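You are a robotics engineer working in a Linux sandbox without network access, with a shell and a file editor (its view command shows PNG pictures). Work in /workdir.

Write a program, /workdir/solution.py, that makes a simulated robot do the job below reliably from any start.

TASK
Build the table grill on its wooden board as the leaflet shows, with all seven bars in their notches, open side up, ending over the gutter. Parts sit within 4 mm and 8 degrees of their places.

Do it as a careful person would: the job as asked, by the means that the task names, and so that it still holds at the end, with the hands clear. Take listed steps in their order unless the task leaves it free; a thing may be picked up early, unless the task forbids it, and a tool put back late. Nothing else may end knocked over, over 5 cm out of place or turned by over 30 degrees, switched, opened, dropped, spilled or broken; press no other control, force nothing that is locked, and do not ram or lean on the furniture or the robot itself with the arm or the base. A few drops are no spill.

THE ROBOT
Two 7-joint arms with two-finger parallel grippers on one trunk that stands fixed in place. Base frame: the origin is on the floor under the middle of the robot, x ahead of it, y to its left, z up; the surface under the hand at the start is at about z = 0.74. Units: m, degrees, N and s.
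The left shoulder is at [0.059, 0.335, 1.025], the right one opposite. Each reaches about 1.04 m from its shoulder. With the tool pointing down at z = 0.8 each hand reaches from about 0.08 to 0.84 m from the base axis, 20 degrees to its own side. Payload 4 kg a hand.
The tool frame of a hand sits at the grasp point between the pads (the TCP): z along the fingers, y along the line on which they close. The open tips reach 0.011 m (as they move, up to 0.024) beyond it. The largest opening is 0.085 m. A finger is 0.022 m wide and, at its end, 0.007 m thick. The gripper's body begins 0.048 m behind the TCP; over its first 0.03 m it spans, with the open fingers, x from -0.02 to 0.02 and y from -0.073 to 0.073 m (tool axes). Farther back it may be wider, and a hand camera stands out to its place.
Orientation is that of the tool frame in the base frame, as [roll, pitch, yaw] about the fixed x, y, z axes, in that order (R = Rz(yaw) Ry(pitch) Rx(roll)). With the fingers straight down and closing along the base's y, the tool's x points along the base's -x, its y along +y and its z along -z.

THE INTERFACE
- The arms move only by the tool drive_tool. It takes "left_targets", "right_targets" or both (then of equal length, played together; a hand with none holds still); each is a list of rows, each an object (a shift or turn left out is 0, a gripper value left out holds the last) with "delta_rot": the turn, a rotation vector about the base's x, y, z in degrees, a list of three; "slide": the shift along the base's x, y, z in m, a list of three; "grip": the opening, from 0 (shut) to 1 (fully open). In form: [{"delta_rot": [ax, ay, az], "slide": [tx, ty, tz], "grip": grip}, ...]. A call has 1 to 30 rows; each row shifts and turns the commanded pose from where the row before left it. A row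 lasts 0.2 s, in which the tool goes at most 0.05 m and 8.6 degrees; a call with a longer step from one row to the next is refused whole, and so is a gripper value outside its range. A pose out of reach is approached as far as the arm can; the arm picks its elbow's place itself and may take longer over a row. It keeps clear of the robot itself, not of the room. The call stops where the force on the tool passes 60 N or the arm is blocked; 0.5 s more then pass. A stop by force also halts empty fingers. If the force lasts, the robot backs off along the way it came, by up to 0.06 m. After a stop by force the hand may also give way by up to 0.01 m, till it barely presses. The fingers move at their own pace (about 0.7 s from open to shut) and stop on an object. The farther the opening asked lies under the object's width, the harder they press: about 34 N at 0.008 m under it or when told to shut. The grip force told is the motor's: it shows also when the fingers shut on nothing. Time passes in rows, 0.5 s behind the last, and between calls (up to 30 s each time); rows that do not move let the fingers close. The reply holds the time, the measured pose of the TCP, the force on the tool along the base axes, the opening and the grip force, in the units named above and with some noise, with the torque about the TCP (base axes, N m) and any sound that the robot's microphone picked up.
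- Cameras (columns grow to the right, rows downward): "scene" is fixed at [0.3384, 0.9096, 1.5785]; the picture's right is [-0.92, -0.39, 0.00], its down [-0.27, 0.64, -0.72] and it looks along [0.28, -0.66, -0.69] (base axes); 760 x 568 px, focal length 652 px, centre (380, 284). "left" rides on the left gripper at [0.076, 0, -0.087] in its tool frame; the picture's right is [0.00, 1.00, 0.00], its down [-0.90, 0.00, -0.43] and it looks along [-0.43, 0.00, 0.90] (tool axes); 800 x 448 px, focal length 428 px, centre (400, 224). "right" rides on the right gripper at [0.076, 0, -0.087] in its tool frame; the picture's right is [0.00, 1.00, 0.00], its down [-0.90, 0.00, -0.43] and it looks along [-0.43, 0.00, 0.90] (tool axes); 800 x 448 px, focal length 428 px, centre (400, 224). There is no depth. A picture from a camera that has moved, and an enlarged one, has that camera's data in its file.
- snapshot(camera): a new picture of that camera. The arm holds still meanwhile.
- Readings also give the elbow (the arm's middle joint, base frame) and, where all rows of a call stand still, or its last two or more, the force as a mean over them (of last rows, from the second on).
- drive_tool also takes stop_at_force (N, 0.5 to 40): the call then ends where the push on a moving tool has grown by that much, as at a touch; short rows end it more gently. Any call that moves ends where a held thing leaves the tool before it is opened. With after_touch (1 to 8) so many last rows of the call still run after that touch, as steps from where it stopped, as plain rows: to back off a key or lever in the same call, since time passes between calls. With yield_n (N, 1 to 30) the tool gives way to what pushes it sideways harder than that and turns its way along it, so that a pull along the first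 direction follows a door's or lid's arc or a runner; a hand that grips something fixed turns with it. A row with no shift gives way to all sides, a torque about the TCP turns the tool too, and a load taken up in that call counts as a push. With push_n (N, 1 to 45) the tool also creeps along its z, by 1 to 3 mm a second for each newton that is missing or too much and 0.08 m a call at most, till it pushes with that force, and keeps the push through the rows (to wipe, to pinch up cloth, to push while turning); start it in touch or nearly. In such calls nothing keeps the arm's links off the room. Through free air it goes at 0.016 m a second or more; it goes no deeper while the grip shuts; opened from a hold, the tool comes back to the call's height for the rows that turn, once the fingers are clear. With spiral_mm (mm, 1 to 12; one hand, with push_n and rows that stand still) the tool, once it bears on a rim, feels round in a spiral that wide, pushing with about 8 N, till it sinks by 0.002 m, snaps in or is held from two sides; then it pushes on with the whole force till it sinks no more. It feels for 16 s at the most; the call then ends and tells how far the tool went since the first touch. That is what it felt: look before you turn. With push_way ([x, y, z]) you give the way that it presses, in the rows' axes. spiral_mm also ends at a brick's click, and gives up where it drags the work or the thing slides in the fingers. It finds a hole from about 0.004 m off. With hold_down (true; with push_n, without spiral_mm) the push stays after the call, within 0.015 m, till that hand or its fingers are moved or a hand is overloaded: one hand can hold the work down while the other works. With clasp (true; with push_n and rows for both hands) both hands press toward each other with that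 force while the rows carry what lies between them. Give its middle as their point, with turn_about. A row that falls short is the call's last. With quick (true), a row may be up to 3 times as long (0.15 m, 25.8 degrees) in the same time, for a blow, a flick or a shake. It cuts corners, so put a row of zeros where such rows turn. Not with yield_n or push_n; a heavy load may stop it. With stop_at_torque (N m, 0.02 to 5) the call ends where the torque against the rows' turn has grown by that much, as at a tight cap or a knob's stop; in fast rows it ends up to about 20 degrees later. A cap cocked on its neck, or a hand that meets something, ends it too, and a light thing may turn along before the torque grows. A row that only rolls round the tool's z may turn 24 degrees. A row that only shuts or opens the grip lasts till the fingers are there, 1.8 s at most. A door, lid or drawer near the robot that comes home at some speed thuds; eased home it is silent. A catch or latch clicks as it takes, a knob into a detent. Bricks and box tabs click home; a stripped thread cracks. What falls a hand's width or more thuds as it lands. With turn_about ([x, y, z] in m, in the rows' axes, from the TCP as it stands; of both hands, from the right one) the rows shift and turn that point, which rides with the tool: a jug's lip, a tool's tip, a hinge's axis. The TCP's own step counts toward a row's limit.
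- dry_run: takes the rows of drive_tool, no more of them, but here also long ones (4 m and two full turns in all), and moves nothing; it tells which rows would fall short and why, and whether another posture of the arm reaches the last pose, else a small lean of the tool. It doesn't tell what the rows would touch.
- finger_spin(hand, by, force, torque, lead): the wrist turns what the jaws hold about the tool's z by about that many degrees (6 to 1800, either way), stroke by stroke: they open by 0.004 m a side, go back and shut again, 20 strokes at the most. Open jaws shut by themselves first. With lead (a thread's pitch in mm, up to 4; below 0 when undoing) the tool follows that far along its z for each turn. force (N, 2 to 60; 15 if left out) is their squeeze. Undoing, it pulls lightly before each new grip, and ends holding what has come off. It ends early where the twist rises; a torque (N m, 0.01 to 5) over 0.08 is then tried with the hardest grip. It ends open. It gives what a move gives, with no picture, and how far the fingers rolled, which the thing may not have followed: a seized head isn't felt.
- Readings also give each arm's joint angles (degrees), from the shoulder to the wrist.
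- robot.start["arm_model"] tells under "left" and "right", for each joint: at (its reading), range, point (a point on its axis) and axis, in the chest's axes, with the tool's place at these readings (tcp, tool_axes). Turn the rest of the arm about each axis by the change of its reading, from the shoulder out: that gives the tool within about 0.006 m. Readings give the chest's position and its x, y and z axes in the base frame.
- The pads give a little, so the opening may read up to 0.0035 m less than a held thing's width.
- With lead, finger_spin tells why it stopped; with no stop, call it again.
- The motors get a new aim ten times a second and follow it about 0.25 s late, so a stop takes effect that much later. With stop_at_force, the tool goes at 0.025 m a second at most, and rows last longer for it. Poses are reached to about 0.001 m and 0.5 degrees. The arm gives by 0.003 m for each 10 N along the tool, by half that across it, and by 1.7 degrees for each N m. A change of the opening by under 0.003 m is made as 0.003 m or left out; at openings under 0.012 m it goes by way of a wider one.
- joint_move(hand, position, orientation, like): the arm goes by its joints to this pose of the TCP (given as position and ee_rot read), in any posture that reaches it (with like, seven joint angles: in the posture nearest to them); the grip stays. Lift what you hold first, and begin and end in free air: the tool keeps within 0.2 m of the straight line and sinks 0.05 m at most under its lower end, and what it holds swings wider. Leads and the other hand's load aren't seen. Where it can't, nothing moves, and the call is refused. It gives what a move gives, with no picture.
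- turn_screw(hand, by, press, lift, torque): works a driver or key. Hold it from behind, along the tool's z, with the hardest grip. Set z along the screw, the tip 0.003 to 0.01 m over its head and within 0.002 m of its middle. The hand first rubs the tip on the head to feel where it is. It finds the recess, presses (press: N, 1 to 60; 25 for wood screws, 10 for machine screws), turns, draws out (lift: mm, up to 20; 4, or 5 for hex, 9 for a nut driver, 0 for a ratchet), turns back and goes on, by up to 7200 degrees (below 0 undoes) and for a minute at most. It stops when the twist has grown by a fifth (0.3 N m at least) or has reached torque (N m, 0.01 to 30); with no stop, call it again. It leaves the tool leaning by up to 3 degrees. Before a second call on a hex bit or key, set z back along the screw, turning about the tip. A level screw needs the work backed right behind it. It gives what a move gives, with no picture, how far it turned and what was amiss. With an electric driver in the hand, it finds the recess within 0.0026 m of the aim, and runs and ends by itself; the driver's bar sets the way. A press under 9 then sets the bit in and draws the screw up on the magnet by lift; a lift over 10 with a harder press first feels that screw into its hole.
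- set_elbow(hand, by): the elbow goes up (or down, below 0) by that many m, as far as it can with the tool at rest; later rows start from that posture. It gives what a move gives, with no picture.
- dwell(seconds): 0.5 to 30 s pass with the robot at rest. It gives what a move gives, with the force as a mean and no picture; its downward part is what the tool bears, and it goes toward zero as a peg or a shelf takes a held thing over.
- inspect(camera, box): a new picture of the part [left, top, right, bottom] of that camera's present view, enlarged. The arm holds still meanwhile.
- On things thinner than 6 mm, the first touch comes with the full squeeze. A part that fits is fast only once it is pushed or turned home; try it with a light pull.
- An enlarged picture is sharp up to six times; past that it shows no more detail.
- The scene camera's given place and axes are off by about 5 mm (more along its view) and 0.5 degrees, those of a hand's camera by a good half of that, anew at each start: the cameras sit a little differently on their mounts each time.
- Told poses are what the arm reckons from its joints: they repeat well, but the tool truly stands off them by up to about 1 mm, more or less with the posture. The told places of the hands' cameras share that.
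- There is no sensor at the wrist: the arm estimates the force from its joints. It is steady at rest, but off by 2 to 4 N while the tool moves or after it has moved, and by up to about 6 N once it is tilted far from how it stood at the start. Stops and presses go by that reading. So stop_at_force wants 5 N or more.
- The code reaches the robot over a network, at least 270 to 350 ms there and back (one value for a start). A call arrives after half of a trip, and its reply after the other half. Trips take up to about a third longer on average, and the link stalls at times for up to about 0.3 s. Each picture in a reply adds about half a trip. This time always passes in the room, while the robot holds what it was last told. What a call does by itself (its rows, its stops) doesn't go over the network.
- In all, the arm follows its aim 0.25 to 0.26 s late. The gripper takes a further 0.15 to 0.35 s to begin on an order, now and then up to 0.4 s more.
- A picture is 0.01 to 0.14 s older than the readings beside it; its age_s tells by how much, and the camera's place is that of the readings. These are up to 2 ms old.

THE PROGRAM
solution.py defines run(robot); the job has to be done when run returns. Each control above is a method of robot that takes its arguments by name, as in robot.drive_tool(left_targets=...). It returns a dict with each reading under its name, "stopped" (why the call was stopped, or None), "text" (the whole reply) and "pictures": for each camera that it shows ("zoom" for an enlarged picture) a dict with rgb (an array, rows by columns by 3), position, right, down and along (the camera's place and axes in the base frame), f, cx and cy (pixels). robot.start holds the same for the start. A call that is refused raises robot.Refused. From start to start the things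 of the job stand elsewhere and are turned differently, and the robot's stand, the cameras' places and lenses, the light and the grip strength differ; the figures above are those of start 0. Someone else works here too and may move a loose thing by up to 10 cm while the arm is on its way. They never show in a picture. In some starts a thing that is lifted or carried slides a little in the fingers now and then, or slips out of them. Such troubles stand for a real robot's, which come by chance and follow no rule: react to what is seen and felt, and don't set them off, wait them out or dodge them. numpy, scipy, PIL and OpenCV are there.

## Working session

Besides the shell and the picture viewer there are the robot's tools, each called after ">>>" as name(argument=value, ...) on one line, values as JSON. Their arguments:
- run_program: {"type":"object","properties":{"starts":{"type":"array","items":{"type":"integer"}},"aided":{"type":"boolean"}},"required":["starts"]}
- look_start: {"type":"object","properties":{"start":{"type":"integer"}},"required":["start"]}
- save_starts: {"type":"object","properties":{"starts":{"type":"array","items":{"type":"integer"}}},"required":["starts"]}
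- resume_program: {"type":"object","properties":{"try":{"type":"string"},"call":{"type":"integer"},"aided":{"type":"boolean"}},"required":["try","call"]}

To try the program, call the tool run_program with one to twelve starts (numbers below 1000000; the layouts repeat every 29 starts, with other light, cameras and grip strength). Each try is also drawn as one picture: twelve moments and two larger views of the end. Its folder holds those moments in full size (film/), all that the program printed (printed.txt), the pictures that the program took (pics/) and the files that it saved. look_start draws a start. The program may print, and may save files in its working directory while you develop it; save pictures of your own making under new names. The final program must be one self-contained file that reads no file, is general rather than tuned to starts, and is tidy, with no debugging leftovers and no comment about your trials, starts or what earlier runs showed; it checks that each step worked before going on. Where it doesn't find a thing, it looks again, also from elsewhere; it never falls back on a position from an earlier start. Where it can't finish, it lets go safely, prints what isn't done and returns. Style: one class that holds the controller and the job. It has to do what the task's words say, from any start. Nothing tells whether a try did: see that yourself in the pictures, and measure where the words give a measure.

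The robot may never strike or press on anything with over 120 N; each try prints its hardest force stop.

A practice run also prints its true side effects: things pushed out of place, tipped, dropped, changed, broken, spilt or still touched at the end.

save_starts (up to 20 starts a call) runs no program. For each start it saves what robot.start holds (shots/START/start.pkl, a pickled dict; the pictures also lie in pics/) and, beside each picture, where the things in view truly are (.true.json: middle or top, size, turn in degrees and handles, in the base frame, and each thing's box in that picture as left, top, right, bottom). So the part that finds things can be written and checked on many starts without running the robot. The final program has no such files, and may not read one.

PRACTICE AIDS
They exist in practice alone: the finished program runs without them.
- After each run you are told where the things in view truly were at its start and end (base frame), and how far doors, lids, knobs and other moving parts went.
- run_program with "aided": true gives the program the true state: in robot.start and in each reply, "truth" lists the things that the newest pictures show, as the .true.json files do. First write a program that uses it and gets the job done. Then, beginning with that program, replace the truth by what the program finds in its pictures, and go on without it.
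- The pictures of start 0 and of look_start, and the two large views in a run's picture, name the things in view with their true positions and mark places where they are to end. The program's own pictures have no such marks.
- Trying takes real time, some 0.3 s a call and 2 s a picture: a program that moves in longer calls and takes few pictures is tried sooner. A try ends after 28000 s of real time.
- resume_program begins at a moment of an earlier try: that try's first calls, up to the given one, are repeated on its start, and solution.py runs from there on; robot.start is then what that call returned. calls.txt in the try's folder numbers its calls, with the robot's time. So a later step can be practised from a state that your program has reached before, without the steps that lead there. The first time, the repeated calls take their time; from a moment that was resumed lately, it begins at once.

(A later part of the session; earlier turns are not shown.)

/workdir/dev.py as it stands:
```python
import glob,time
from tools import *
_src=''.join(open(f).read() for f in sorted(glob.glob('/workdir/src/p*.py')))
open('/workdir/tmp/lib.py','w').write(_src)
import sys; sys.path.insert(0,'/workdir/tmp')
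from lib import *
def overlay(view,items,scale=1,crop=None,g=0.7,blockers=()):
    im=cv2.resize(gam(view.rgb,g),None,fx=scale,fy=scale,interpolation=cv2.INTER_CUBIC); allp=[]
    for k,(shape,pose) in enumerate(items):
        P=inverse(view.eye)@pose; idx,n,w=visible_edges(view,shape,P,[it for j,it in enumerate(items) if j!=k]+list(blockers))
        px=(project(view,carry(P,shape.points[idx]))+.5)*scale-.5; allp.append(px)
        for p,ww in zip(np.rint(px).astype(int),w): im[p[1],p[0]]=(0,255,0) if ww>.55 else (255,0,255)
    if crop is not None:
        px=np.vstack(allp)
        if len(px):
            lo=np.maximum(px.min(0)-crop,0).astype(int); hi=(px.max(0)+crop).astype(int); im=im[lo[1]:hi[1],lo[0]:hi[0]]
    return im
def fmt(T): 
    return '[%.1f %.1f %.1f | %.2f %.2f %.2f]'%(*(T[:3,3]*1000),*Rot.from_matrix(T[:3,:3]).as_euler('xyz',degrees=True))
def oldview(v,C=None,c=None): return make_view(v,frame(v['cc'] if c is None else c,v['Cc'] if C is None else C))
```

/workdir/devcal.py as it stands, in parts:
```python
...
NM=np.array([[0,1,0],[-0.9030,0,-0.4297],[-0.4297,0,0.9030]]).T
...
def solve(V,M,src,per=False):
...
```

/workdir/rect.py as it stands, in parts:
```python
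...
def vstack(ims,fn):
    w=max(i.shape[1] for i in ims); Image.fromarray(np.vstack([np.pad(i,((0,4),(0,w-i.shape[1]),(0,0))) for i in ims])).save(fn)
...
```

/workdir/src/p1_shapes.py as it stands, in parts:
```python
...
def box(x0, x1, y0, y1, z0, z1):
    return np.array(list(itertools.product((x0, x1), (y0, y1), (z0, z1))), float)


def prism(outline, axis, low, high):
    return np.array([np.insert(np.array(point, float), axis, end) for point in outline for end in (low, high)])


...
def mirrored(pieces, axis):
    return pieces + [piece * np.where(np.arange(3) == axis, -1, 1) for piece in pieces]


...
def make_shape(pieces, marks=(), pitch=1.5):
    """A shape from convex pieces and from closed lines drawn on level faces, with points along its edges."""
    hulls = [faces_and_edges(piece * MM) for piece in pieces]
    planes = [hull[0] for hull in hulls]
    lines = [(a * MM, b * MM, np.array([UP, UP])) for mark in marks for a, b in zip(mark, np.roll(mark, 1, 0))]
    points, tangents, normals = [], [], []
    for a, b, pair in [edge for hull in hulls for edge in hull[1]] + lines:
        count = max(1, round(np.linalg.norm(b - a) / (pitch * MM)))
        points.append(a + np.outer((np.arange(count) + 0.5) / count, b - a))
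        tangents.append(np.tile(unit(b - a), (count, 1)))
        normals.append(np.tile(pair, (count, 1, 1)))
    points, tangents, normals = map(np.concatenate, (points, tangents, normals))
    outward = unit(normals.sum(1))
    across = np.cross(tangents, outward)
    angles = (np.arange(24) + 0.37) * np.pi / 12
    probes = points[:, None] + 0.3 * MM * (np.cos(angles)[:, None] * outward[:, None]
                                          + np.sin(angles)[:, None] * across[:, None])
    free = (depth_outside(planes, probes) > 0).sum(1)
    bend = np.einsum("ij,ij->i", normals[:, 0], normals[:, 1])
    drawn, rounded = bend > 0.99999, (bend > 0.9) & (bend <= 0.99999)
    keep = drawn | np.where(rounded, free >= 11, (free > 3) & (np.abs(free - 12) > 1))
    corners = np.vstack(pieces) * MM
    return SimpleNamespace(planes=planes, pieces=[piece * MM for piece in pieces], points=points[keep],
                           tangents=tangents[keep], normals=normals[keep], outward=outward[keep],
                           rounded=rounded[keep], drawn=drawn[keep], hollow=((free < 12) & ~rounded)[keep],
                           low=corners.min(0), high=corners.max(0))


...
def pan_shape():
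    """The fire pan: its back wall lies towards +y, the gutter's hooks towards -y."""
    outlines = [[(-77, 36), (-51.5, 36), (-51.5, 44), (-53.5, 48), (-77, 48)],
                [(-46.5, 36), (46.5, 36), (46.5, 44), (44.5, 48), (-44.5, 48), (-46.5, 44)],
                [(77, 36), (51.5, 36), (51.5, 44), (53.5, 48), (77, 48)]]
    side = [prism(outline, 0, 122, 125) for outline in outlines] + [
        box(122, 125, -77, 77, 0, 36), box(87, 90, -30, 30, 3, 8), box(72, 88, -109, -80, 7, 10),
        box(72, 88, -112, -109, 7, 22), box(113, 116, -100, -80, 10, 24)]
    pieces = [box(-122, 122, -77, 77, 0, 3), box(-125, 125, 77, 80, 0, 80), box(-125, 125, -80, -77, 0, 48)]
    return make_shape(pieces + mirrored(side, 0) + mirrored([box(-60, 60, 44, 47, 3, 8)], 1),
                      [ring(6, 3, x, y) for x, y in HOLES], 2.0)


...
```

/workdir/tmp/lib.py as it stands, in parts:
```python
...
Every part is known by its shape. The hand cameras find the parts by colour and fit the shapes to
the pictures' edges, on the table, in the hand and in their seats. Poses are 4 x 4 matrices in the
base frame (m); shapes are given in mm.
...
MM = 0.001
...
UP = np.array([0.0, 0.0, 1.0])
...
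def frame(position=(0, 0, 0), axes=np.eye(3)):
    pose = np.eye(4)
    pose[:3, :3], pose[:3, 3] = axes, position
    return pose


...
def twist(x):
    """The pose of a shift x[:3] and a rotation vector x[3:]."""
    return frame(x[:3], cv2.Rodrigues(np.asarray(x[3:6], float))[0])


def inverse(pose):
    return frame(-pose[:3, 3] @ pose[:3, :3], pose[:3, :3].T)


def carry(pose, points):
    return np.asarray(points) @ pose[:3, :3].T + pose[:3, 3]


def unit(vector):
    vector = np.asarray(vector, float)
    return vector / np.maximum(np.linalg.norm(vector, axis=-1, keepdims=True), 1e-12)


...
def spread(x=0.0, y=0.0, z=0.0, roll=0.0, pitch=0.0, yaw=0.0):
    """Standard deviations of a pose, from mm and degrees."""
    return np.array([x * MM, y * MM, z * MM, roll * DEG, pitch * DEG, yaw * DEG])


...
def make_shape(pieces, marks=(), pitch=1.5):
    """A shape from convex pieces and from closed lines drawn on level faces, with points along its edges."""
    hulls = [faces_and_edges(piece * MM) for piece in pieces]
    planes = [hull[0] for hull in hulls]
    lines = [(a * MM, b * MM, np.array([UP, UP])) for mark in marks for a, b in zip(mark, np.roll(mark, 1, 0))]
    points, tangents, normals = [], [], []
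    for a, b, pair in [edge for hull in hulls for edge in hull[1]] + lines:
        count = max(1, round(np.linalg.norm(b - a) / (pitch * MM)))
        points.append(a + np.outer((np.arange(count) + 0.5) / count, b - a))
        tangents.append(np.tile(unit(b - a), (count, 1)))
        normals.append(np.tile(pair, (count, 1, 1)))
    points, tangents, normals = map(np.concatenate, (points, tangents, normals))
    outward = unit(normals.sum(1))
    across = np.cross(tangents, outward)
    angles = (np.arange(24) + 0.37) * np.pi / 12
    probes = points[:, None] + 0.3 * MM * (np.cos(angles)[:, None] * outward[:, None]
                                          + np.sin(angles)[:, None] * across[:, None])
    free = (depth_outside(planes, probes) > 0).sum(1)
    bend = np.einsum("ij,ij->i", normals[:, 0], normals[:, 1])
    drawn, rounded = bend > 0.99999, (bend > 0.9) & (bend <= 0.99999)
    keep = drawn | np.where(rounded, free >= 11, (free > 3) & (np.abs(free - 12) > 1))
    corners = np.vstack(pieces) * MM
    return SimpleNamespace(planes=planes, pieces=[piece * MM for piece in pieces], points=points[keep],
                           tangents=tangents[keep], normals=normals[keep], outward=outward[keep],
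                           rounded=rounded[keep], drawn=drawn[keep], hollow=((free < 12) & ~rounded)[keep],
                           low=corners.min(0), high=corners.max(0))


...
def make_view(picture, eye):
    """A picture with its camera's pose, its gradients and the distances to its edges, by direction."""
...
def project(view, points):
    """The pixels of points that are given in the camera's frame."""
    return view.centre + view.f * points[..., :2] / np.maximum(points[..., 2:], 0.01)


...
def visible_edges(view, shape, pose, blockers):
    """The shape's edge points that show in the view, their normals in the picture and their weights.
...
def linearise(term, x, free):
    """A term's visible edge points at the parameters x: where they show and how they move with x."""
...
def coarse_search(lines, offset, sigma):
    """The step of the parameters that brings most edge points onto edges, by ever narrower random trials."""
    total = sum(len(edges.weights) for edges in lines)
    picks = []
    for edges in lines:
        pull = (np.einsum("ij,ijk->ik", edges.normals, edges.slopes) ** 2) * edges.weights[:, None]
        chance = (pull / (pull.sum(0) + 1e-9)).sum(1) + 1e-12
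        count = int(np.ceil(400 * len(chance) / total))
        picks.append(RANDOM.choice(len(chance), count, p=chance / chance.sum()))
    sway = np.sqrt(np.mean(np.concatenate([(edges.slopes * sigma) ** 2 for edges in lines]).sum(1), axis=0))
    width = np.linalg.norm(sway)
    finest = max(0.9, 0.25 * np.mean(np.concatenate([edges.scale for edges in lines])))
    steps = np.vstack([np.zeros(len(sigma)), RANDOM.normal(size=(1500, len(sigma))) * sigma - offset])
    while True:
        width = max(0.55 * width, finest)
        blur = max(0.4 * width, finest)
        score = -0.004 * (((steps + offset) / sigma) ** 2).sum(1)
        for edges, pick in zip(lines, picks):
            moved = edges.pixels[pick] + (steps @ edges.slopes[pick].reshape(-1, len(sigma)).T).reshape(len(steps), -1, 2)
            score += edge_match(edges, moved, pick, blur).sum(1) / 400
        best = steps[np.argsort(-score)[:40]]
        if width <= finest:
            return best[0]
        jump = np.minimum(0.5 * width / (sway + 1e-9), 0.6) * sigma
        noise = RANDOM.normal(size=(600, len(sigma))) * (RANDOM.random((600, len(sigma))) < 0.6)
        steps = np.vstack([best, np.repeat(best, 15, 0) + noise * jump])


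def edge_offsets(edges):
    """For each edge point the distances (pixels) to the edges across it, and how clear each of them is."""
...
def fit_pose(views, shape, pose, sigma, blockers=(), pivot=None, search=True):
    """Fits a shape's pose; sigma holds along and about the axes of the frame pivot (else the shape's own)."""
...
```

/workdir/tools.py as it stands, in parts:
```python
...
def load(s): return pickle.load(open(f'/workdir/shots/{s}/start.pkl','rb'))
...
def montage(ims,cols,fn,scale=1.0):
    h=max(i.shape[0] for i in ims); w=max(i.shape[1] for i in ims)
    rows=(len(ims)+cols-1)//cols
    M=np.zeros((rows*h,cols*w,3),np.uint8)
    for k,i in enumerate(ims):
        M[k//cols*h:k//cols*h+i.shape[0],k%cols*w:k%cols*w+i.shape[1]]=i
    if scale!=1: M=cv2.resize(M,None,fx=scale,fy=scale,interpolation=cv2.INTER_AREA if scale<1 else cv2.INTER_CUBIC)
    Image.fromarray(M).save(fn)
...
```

View /workdir/tmp/m1.png

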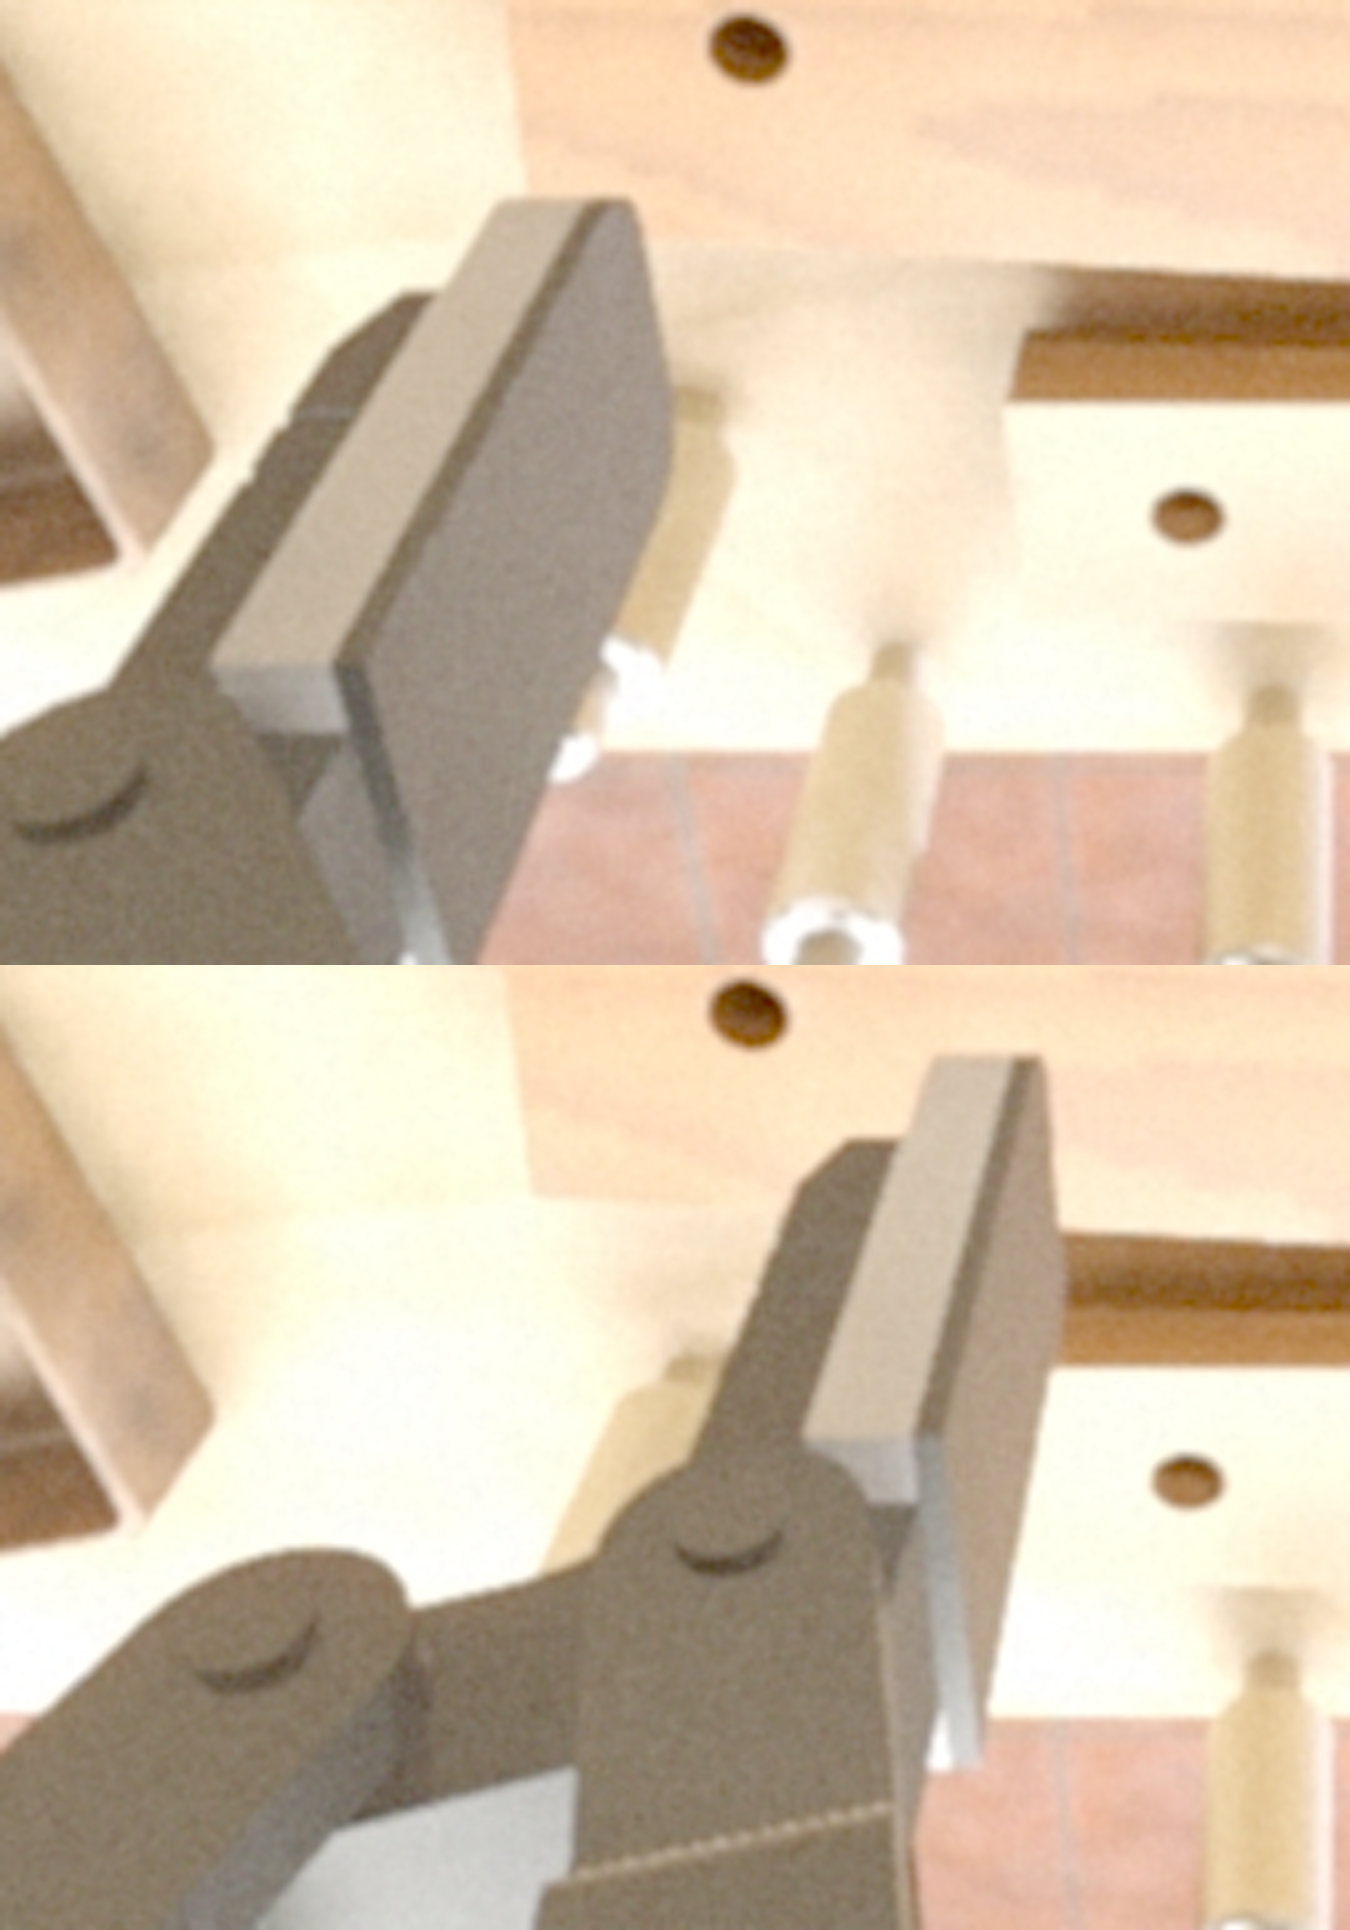

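```bash
cd /workdir && python3 - <<'E'
import re
p='src/p1_shapes.py'; s=open(p).read()
s=s.replace('''    """A shape from convex pieces and from closed lines drawn on level faces, with points along its edges."""''','''    """A shape from convex pieces and from outlines drawn on it (anticlockwise), with points along its edges."""''')
s=s.replace('''    lines = [(a * MM, b * MM, np.array([UP, UP])) for mark in marks for a, b in zip(mark, np.roll(mark, 1, 0))]
''','''    lines = [(a * MM, b * MM, np.tile(unit(np.cross(mark[1] - mark[0], mark[2] - mark[1])), (2, 1)))
             for mark in marks for a, b in zip(mark, np.roll(mark, 1, 0))]
''')
s=s.replace('''box(72, 88, -109, -80, 7, 10),
        box(72, 88, -112, -109, 7, 22), box(113, 116, -100, -80, 10, 24)]''','''box(72, 88, -109, -80, 22, 25),
        box(72, 88, -112, -109, 22, 36), box(113, 116, -100, -80, 24, 37)]''')
open(p,'w').write(s)
E
cat > tmp/t1.py <<'E'
from dev import *
from devcal import NM
V=pickle.load(open('tmp/geo13.pkl','rb'))
MOUNT=frame([0.076,0,-0.087],NM)
def tip(w): return 11+np.sqrt(57.5**2-(w/2-5.7)**2)-44
def pads(w,d=0,th=7.5,si=1.2,L=37.5,r=5,dz=0):
    t=tip(w)+dz; h=w/2+d
    arc=[(11-r+r*np.cos(a),t-r+r*np.sin(a)) for a in np.linspace(0,np.pi/2,5)]
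    out=[(11,t-L)]+arc; out+=[(-x,z) for x,z in out]
    P=mirrored([prism(out,1,h,h+th)],1)
    marks=[np.array([(11,a,t-L),(11,b,t-L),(11,b,t-r),(11,a,t-r)]) for a,b in((h+si,h+th),(-h-th,-h-si))]
    S=make_shape(P,marks,1.0)
    B=make_shape(mirrored([box(-7,7,h+1.5,h+13,t-50,t-6),box(-20,20,h+1,h+32,t-60,t-L-1)],1))
    return S,B
if __name__=='__main__':
    ims=[]
    for k in (33,32,31,30):
        v=V[k]; T=frame(v['p'],v['R']); 
        ref=inverse(T@MOUNT)@frame(v['cc'],v['Cc'])
        view=make_view(v,MOUNT@ref)
        S,B=pads(v['w']*1000)
        f=fit_pose([view],S,np.eye(4),spread(3,3,3,.5,.5,.5),[(B,np.eye(4))])
        print(fmt(ref),fmt(f.pose),f.quality,f.count)
        if k in(33,31): ims.append(overlay(view,[(S,f.pose)],5,None,.45,[(B,f.pose)])[255*5:,130*5:400*5])
    montage(ims,1,'tmp/m1.png')
E
./py tmp/t1.py
```

```text
[0.6 -2.7 -8.0 | -0.14 0.02 -0.45] [1.1 1.8 -0.7 | 0.18 -0.10 -0.51] 0.5950419750083991 396
[0.6 -2.7 -8.0 | -0.14 0.02 -0.45] [0.8 1.7 -0.1 | 0.18 0.01 -0.50] 0.5960729285001842 398
[0.6 -2.7 -8.0 | -0.14 0.02 -0.45] [1.2 1.7 -0.8 | 0.16 -0.13 -0.45] 0.6330211108546094 392
[0.6 -2.7 -8.0 | -0.14 0.02 -0.45] [-0.3 2.1 1.7 | 0.24 -0.01 0.49] 0.5822858636491675 385
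```

View /workdir/tmp/m1.png

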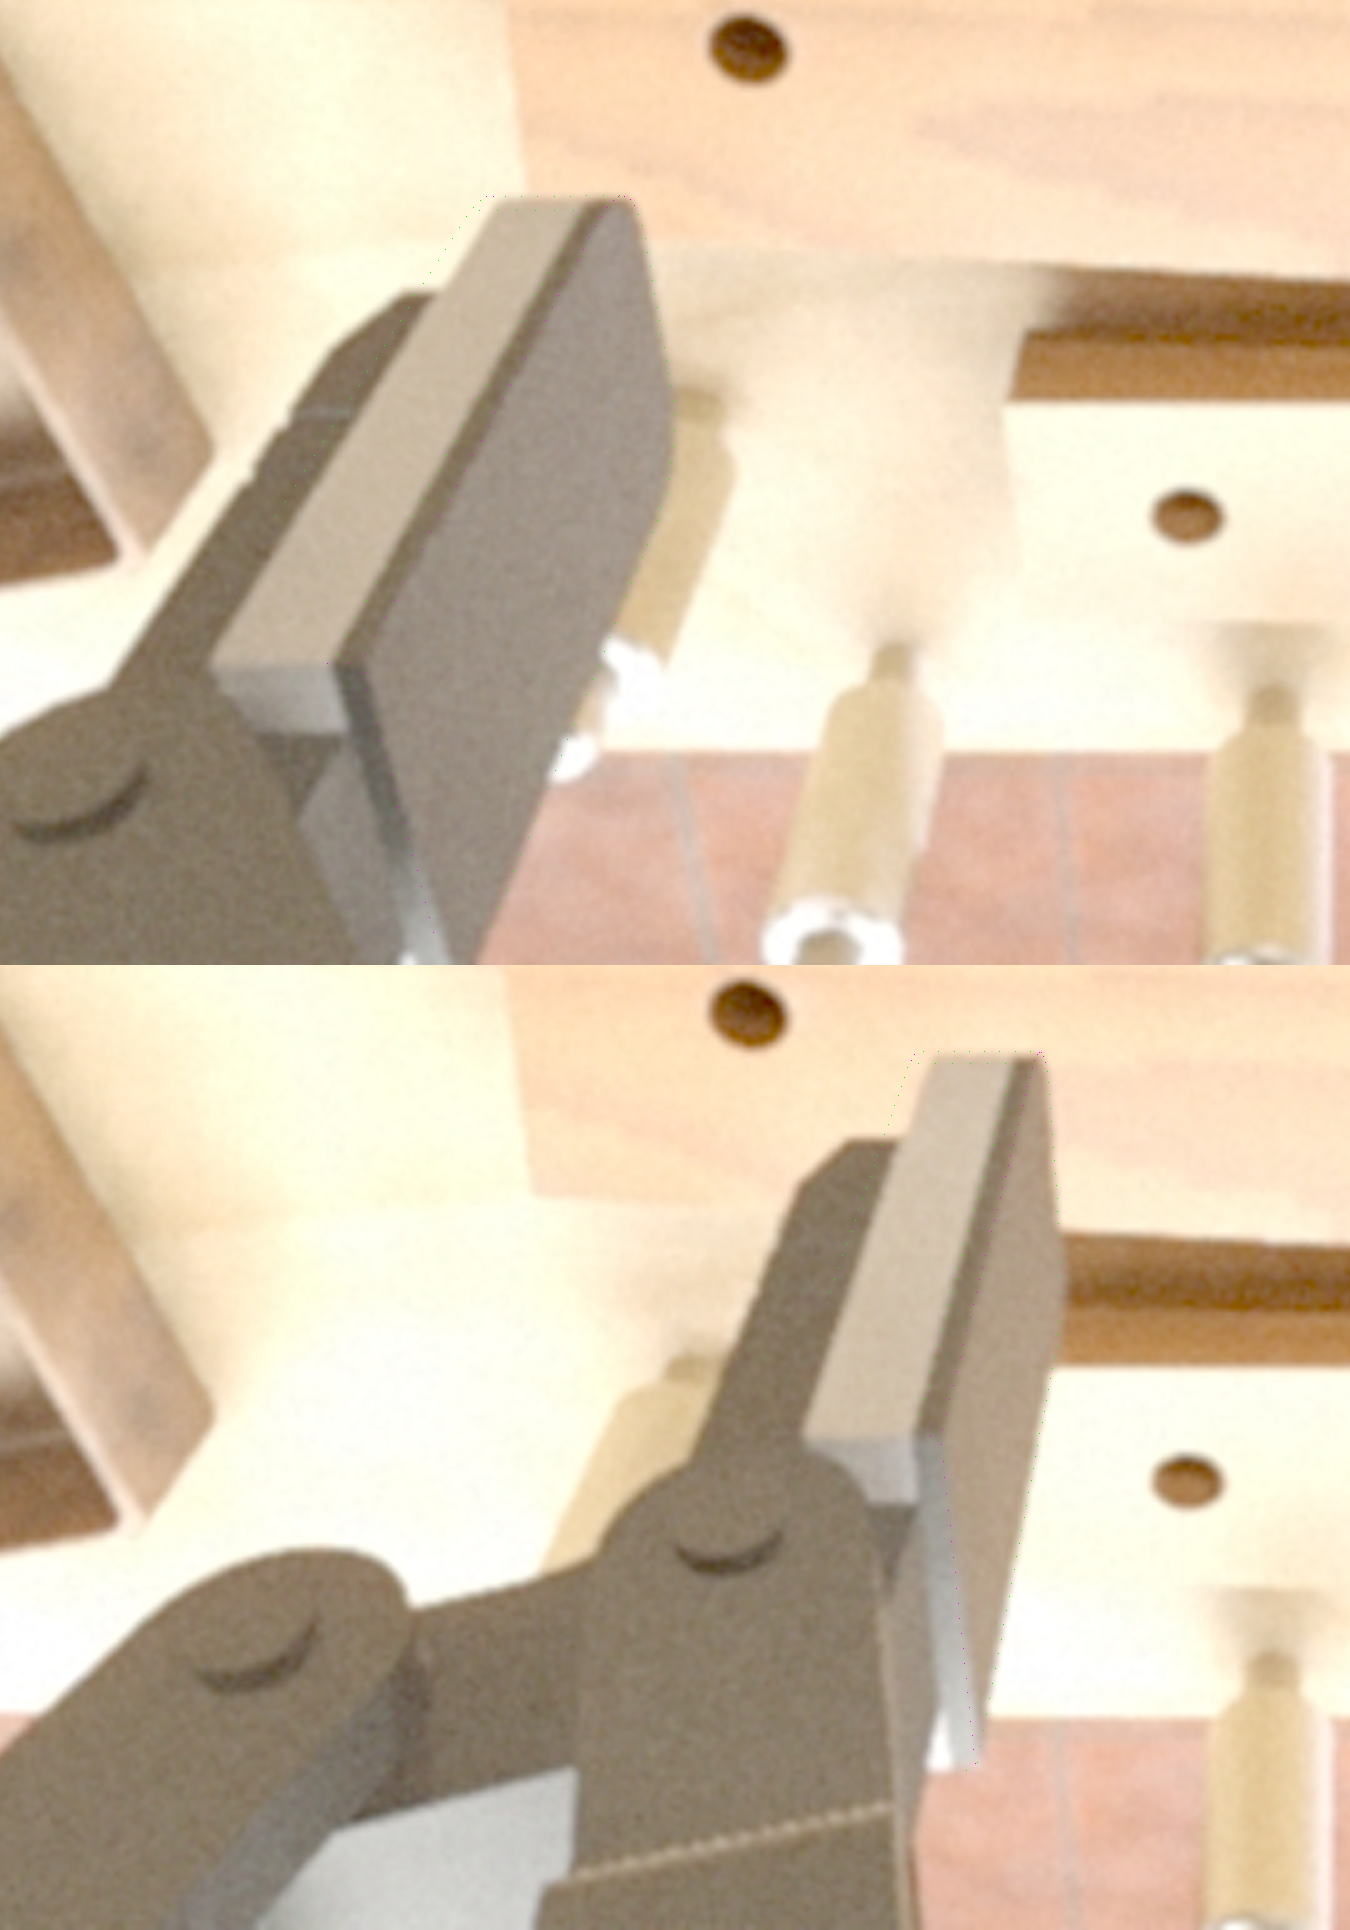

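```bash
cd /workdir && cp tmp/t1.py tmp/padm.py && python3 - <<'E'
s=open('/workdir/dev.py').read()
s=s.replace("for p,ww in zip(np.rint(px).astype(int),w): im[p[1],p[0]]=(0,255,0) if ww>.55 else (255,0,255)","for p,ww in zip(np.rint(px).astype(int),w): cv2.circle(im,(int(p[0]),int(p[1])),int(scale>=3),(0,255,0) if ww>.55 else (255,0,255),-1)")
open('/workdir/dev.py','w').write(s)
E
cat > tmp/t2.py <<'E'
import sys; sys.path.insert(0,'/workdir/tmp')
from padm import *
views=[]
for k in (33,32,31,30): views.append((make_view(V[k],MOUNT),V[k]['w']*1000,0))
for s in range(0,15,2):
    S=load(s)
    for h in('left','right'): views.append((make_view(S['pictures'][h],MOUNT),85.0,1+len(views)))
g=np.array([0,6.5,1.1,37.5,5.])
poses={}
for it in range(7):
    A=[];b=[];W=[];ids=sorted(set(v[2] for v in views)); n=5+6*len(ids)
    for view,w,c in views:
        S,B=pads(w,*g)
        if it<2 and (c or w>80):
            f=fit_pose([view],S,np.eye(4),spread(4,4,4,.5,.5,.5),[(B,np.eye(4))]); poses[c]=f.pose
            if it==1: print(c,fmt(f.pose),round(f.quality,2))
        P=poses[c]; term=(view,S,lambda x:inverse(view.eye)@P@twist(x),[(B,P)])
        e=linearise(term,np.zeros(6),np.arange(6)); off,cl=edge_offsets(e)
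        bel=cl*np.exp(-.5*(off/(1.2 if it<3 else .7))**2); ww=bel.sum(1); o=(bel*off).sum(1)/(ww+1e-9)
        idx,_,_=visible_edges(view,S,inverse(view.eye)@P,[(B,P)])
        J=np.zeros((len(o),n)); J[:,5+6*ids.index(c):][:,:6]=np.einsum('ij,ijk->ik',e.normals,e.slopes)
        for j in range(5):
            S2,_=pads(w,*(g+np.eye(5)[j]*0.01))
            Q=inverse(view.eye)@P
            from scipy.spatial import cKDTree
            near=S2.points[cKDTree(np.c_[S2.points,abs(S2.tangents)*1e-3]).query(np.c_[S.points,abs(S.tangents)*1e-3][idx])[1]]
            d=near-S.points[idx]; d-=S.tangents[idx]*np.einsum('ij,ij->i',d,S.tangents[idx])[:,None]
            J[:,j]=np.einsum('ij,ij->i',e.normals,project(view,carry(Q,S.points[idx]+d))-e.pixels)/0.01
        A.append(J);b.append(o);W.append(e.weights*ww/(ww+.15)*(3 if c==0 else 1))
    A=np.vstack(A);b=np.concatenate(b);W=np.concatenate(W)
    x=np.linalg.solve(A.T*W@A+np.eye(n)*1e-3,A.T@(W*b)); g+=x[:5]
    for k,c in enumerate(ids): poses[c]=poses[c]@twist(x[5+6*k:][:6])
    print(g,np.sqrt((W*b*b).sum()/W.sum()))
for c in ids: print(c,fmt(inverse(MOUNT)@inverse(poses[c])@MOUNT))
ims=[]
for view,w,c in (views[0],views[2],views[4],views[5]):
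    S,B=pads(w,*g); ims.append(overlay(view,[(S,poses[c])],4,None,.45,[(B,poses[c])])[255*4:,150*4:390*4])
montage(ims,2,'tmp/m1.png')
E
./py tmp/t2.py
```

```text
[ 0.0923  6.6014  1.4326 37.1973  4.2267] 0.6095822849285988
0 [-4.9 0.9 5.7 | -0.03 -0.12 -0.20] 0.85
5 [0.2 -1.5 -7.0 | 0.27 -0.16 0.03] 0.81
6 [-0.8 0.3 -5.8 | -0.08 -0.15 -0.12] 0.88
7 [-1.7 -0.9 -1.5 | -0.06 -0.01 -0.21] 0.89
8 [3.0 0.3 -0.7 | -0.18 -0.17 -0.06] 0.82
9 [-2.3 -2.8 6.6 | 0.25 0.16 -0.16] 0.86
10 [-0.6 1.3 -4.6 | 0.01 -0.21 -0.13] 0.84
11 [1.8 -1.4 -2.2 | -0.08 -0.32 0.27] 0.88
12 [2.3 -1.1 -3.7 | 0.18 0.09 0.01] 0.85
13 [2.1 2.5 -6.4 | 0.02 0.16 0.02] 0.77
14 [2.0 1.4 -5.4 | 0.17 -0.26 -0.04] 0.81
15 [0.7 0.1 -5.0 | 0.16 -0.21 -0.16] 0.83
16 [-0.7 0.4 2.6 | -0.06 -0.12 -0.01] 0.9
17 [2.7 -2.2 -3.2 | 0.15 -0.02 0.02] 0.88
18 [-1.6 2.5 -3.2 | -0.19 -0.16 0.16] 0.8
19 [-1.5 1.3 -4.6 | -0.11 -0.19 -0.13] 0.8
20 [0.6 2.1 3.2 | -0.08 -0.26 0.12] 0.89
[ 0.1073  6.6199  1.4497 37.1396  3.9205] 0.45767485550831816
[ 0.1123  6.6253  1.4539 37.0844  3.679 ] 0.4545183786976958
[ 0.1265  6.6265  1.4523 37.1795  3.8118] 0.3933786000878832
[ 0.1268  6.6251  1.4513 37.1923  3.8771] 0.38325657569845967
[ 0.1187  6.6134  1.4443 37.1866  4.0229] 0.3832098605400842
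[ 0.1154  6.6095  1.4416 37.2244  4.2114] 0.36278506150415313
0 [-0.5 -1.2 -7.9 | 0.35 -0.12 0.18]
5 [0.9 -2.5 6.2 | 0.21 0.34 0.06]
6 [0.1 -2.8 4.7 | 0.23 -0.19 0.10]
7 [1.4 -2.2 0.5 | -0.01 -0.20 0.19]
8 [0.2 2.9 1.7 | 0.26 -0.25 0.00]
9 [2.6 0.7 -7.1 | -0.09 0.17 0.31]
10 [-1.1 -2.1 3.7 | 0.26 -0.06 0.11]
11 [0.9 1.4 2.4 | 0.43 0.14 -0.36]
12 [0.7 0.2 4.3 | -0.16 0.19 0.06]
13 [-2.5 -1.5 6.8 | -0.34 0.02 -0.00]
14 [-1.6 0.1 5.4 | 0.35 0.14 0.12]
15 [-0.1 -0.9 4.5 | 0.33 0.06 0.24]
16 [-0.2 0.9 -2.8 | 0.17 -0.08 -0.00]
17 [1.8 1.0 3.9 | -0.01 0.21 0.00]
18 [-2.4 -2.4 2.0 | 0.19 -0.12 -0.23]
19 [-0.9 -2.8 3.3 | 0.28 -0.19 0.07]
20 [-2.2 2.6 -2.9 | 0.32 -0.01 -0.14]
```

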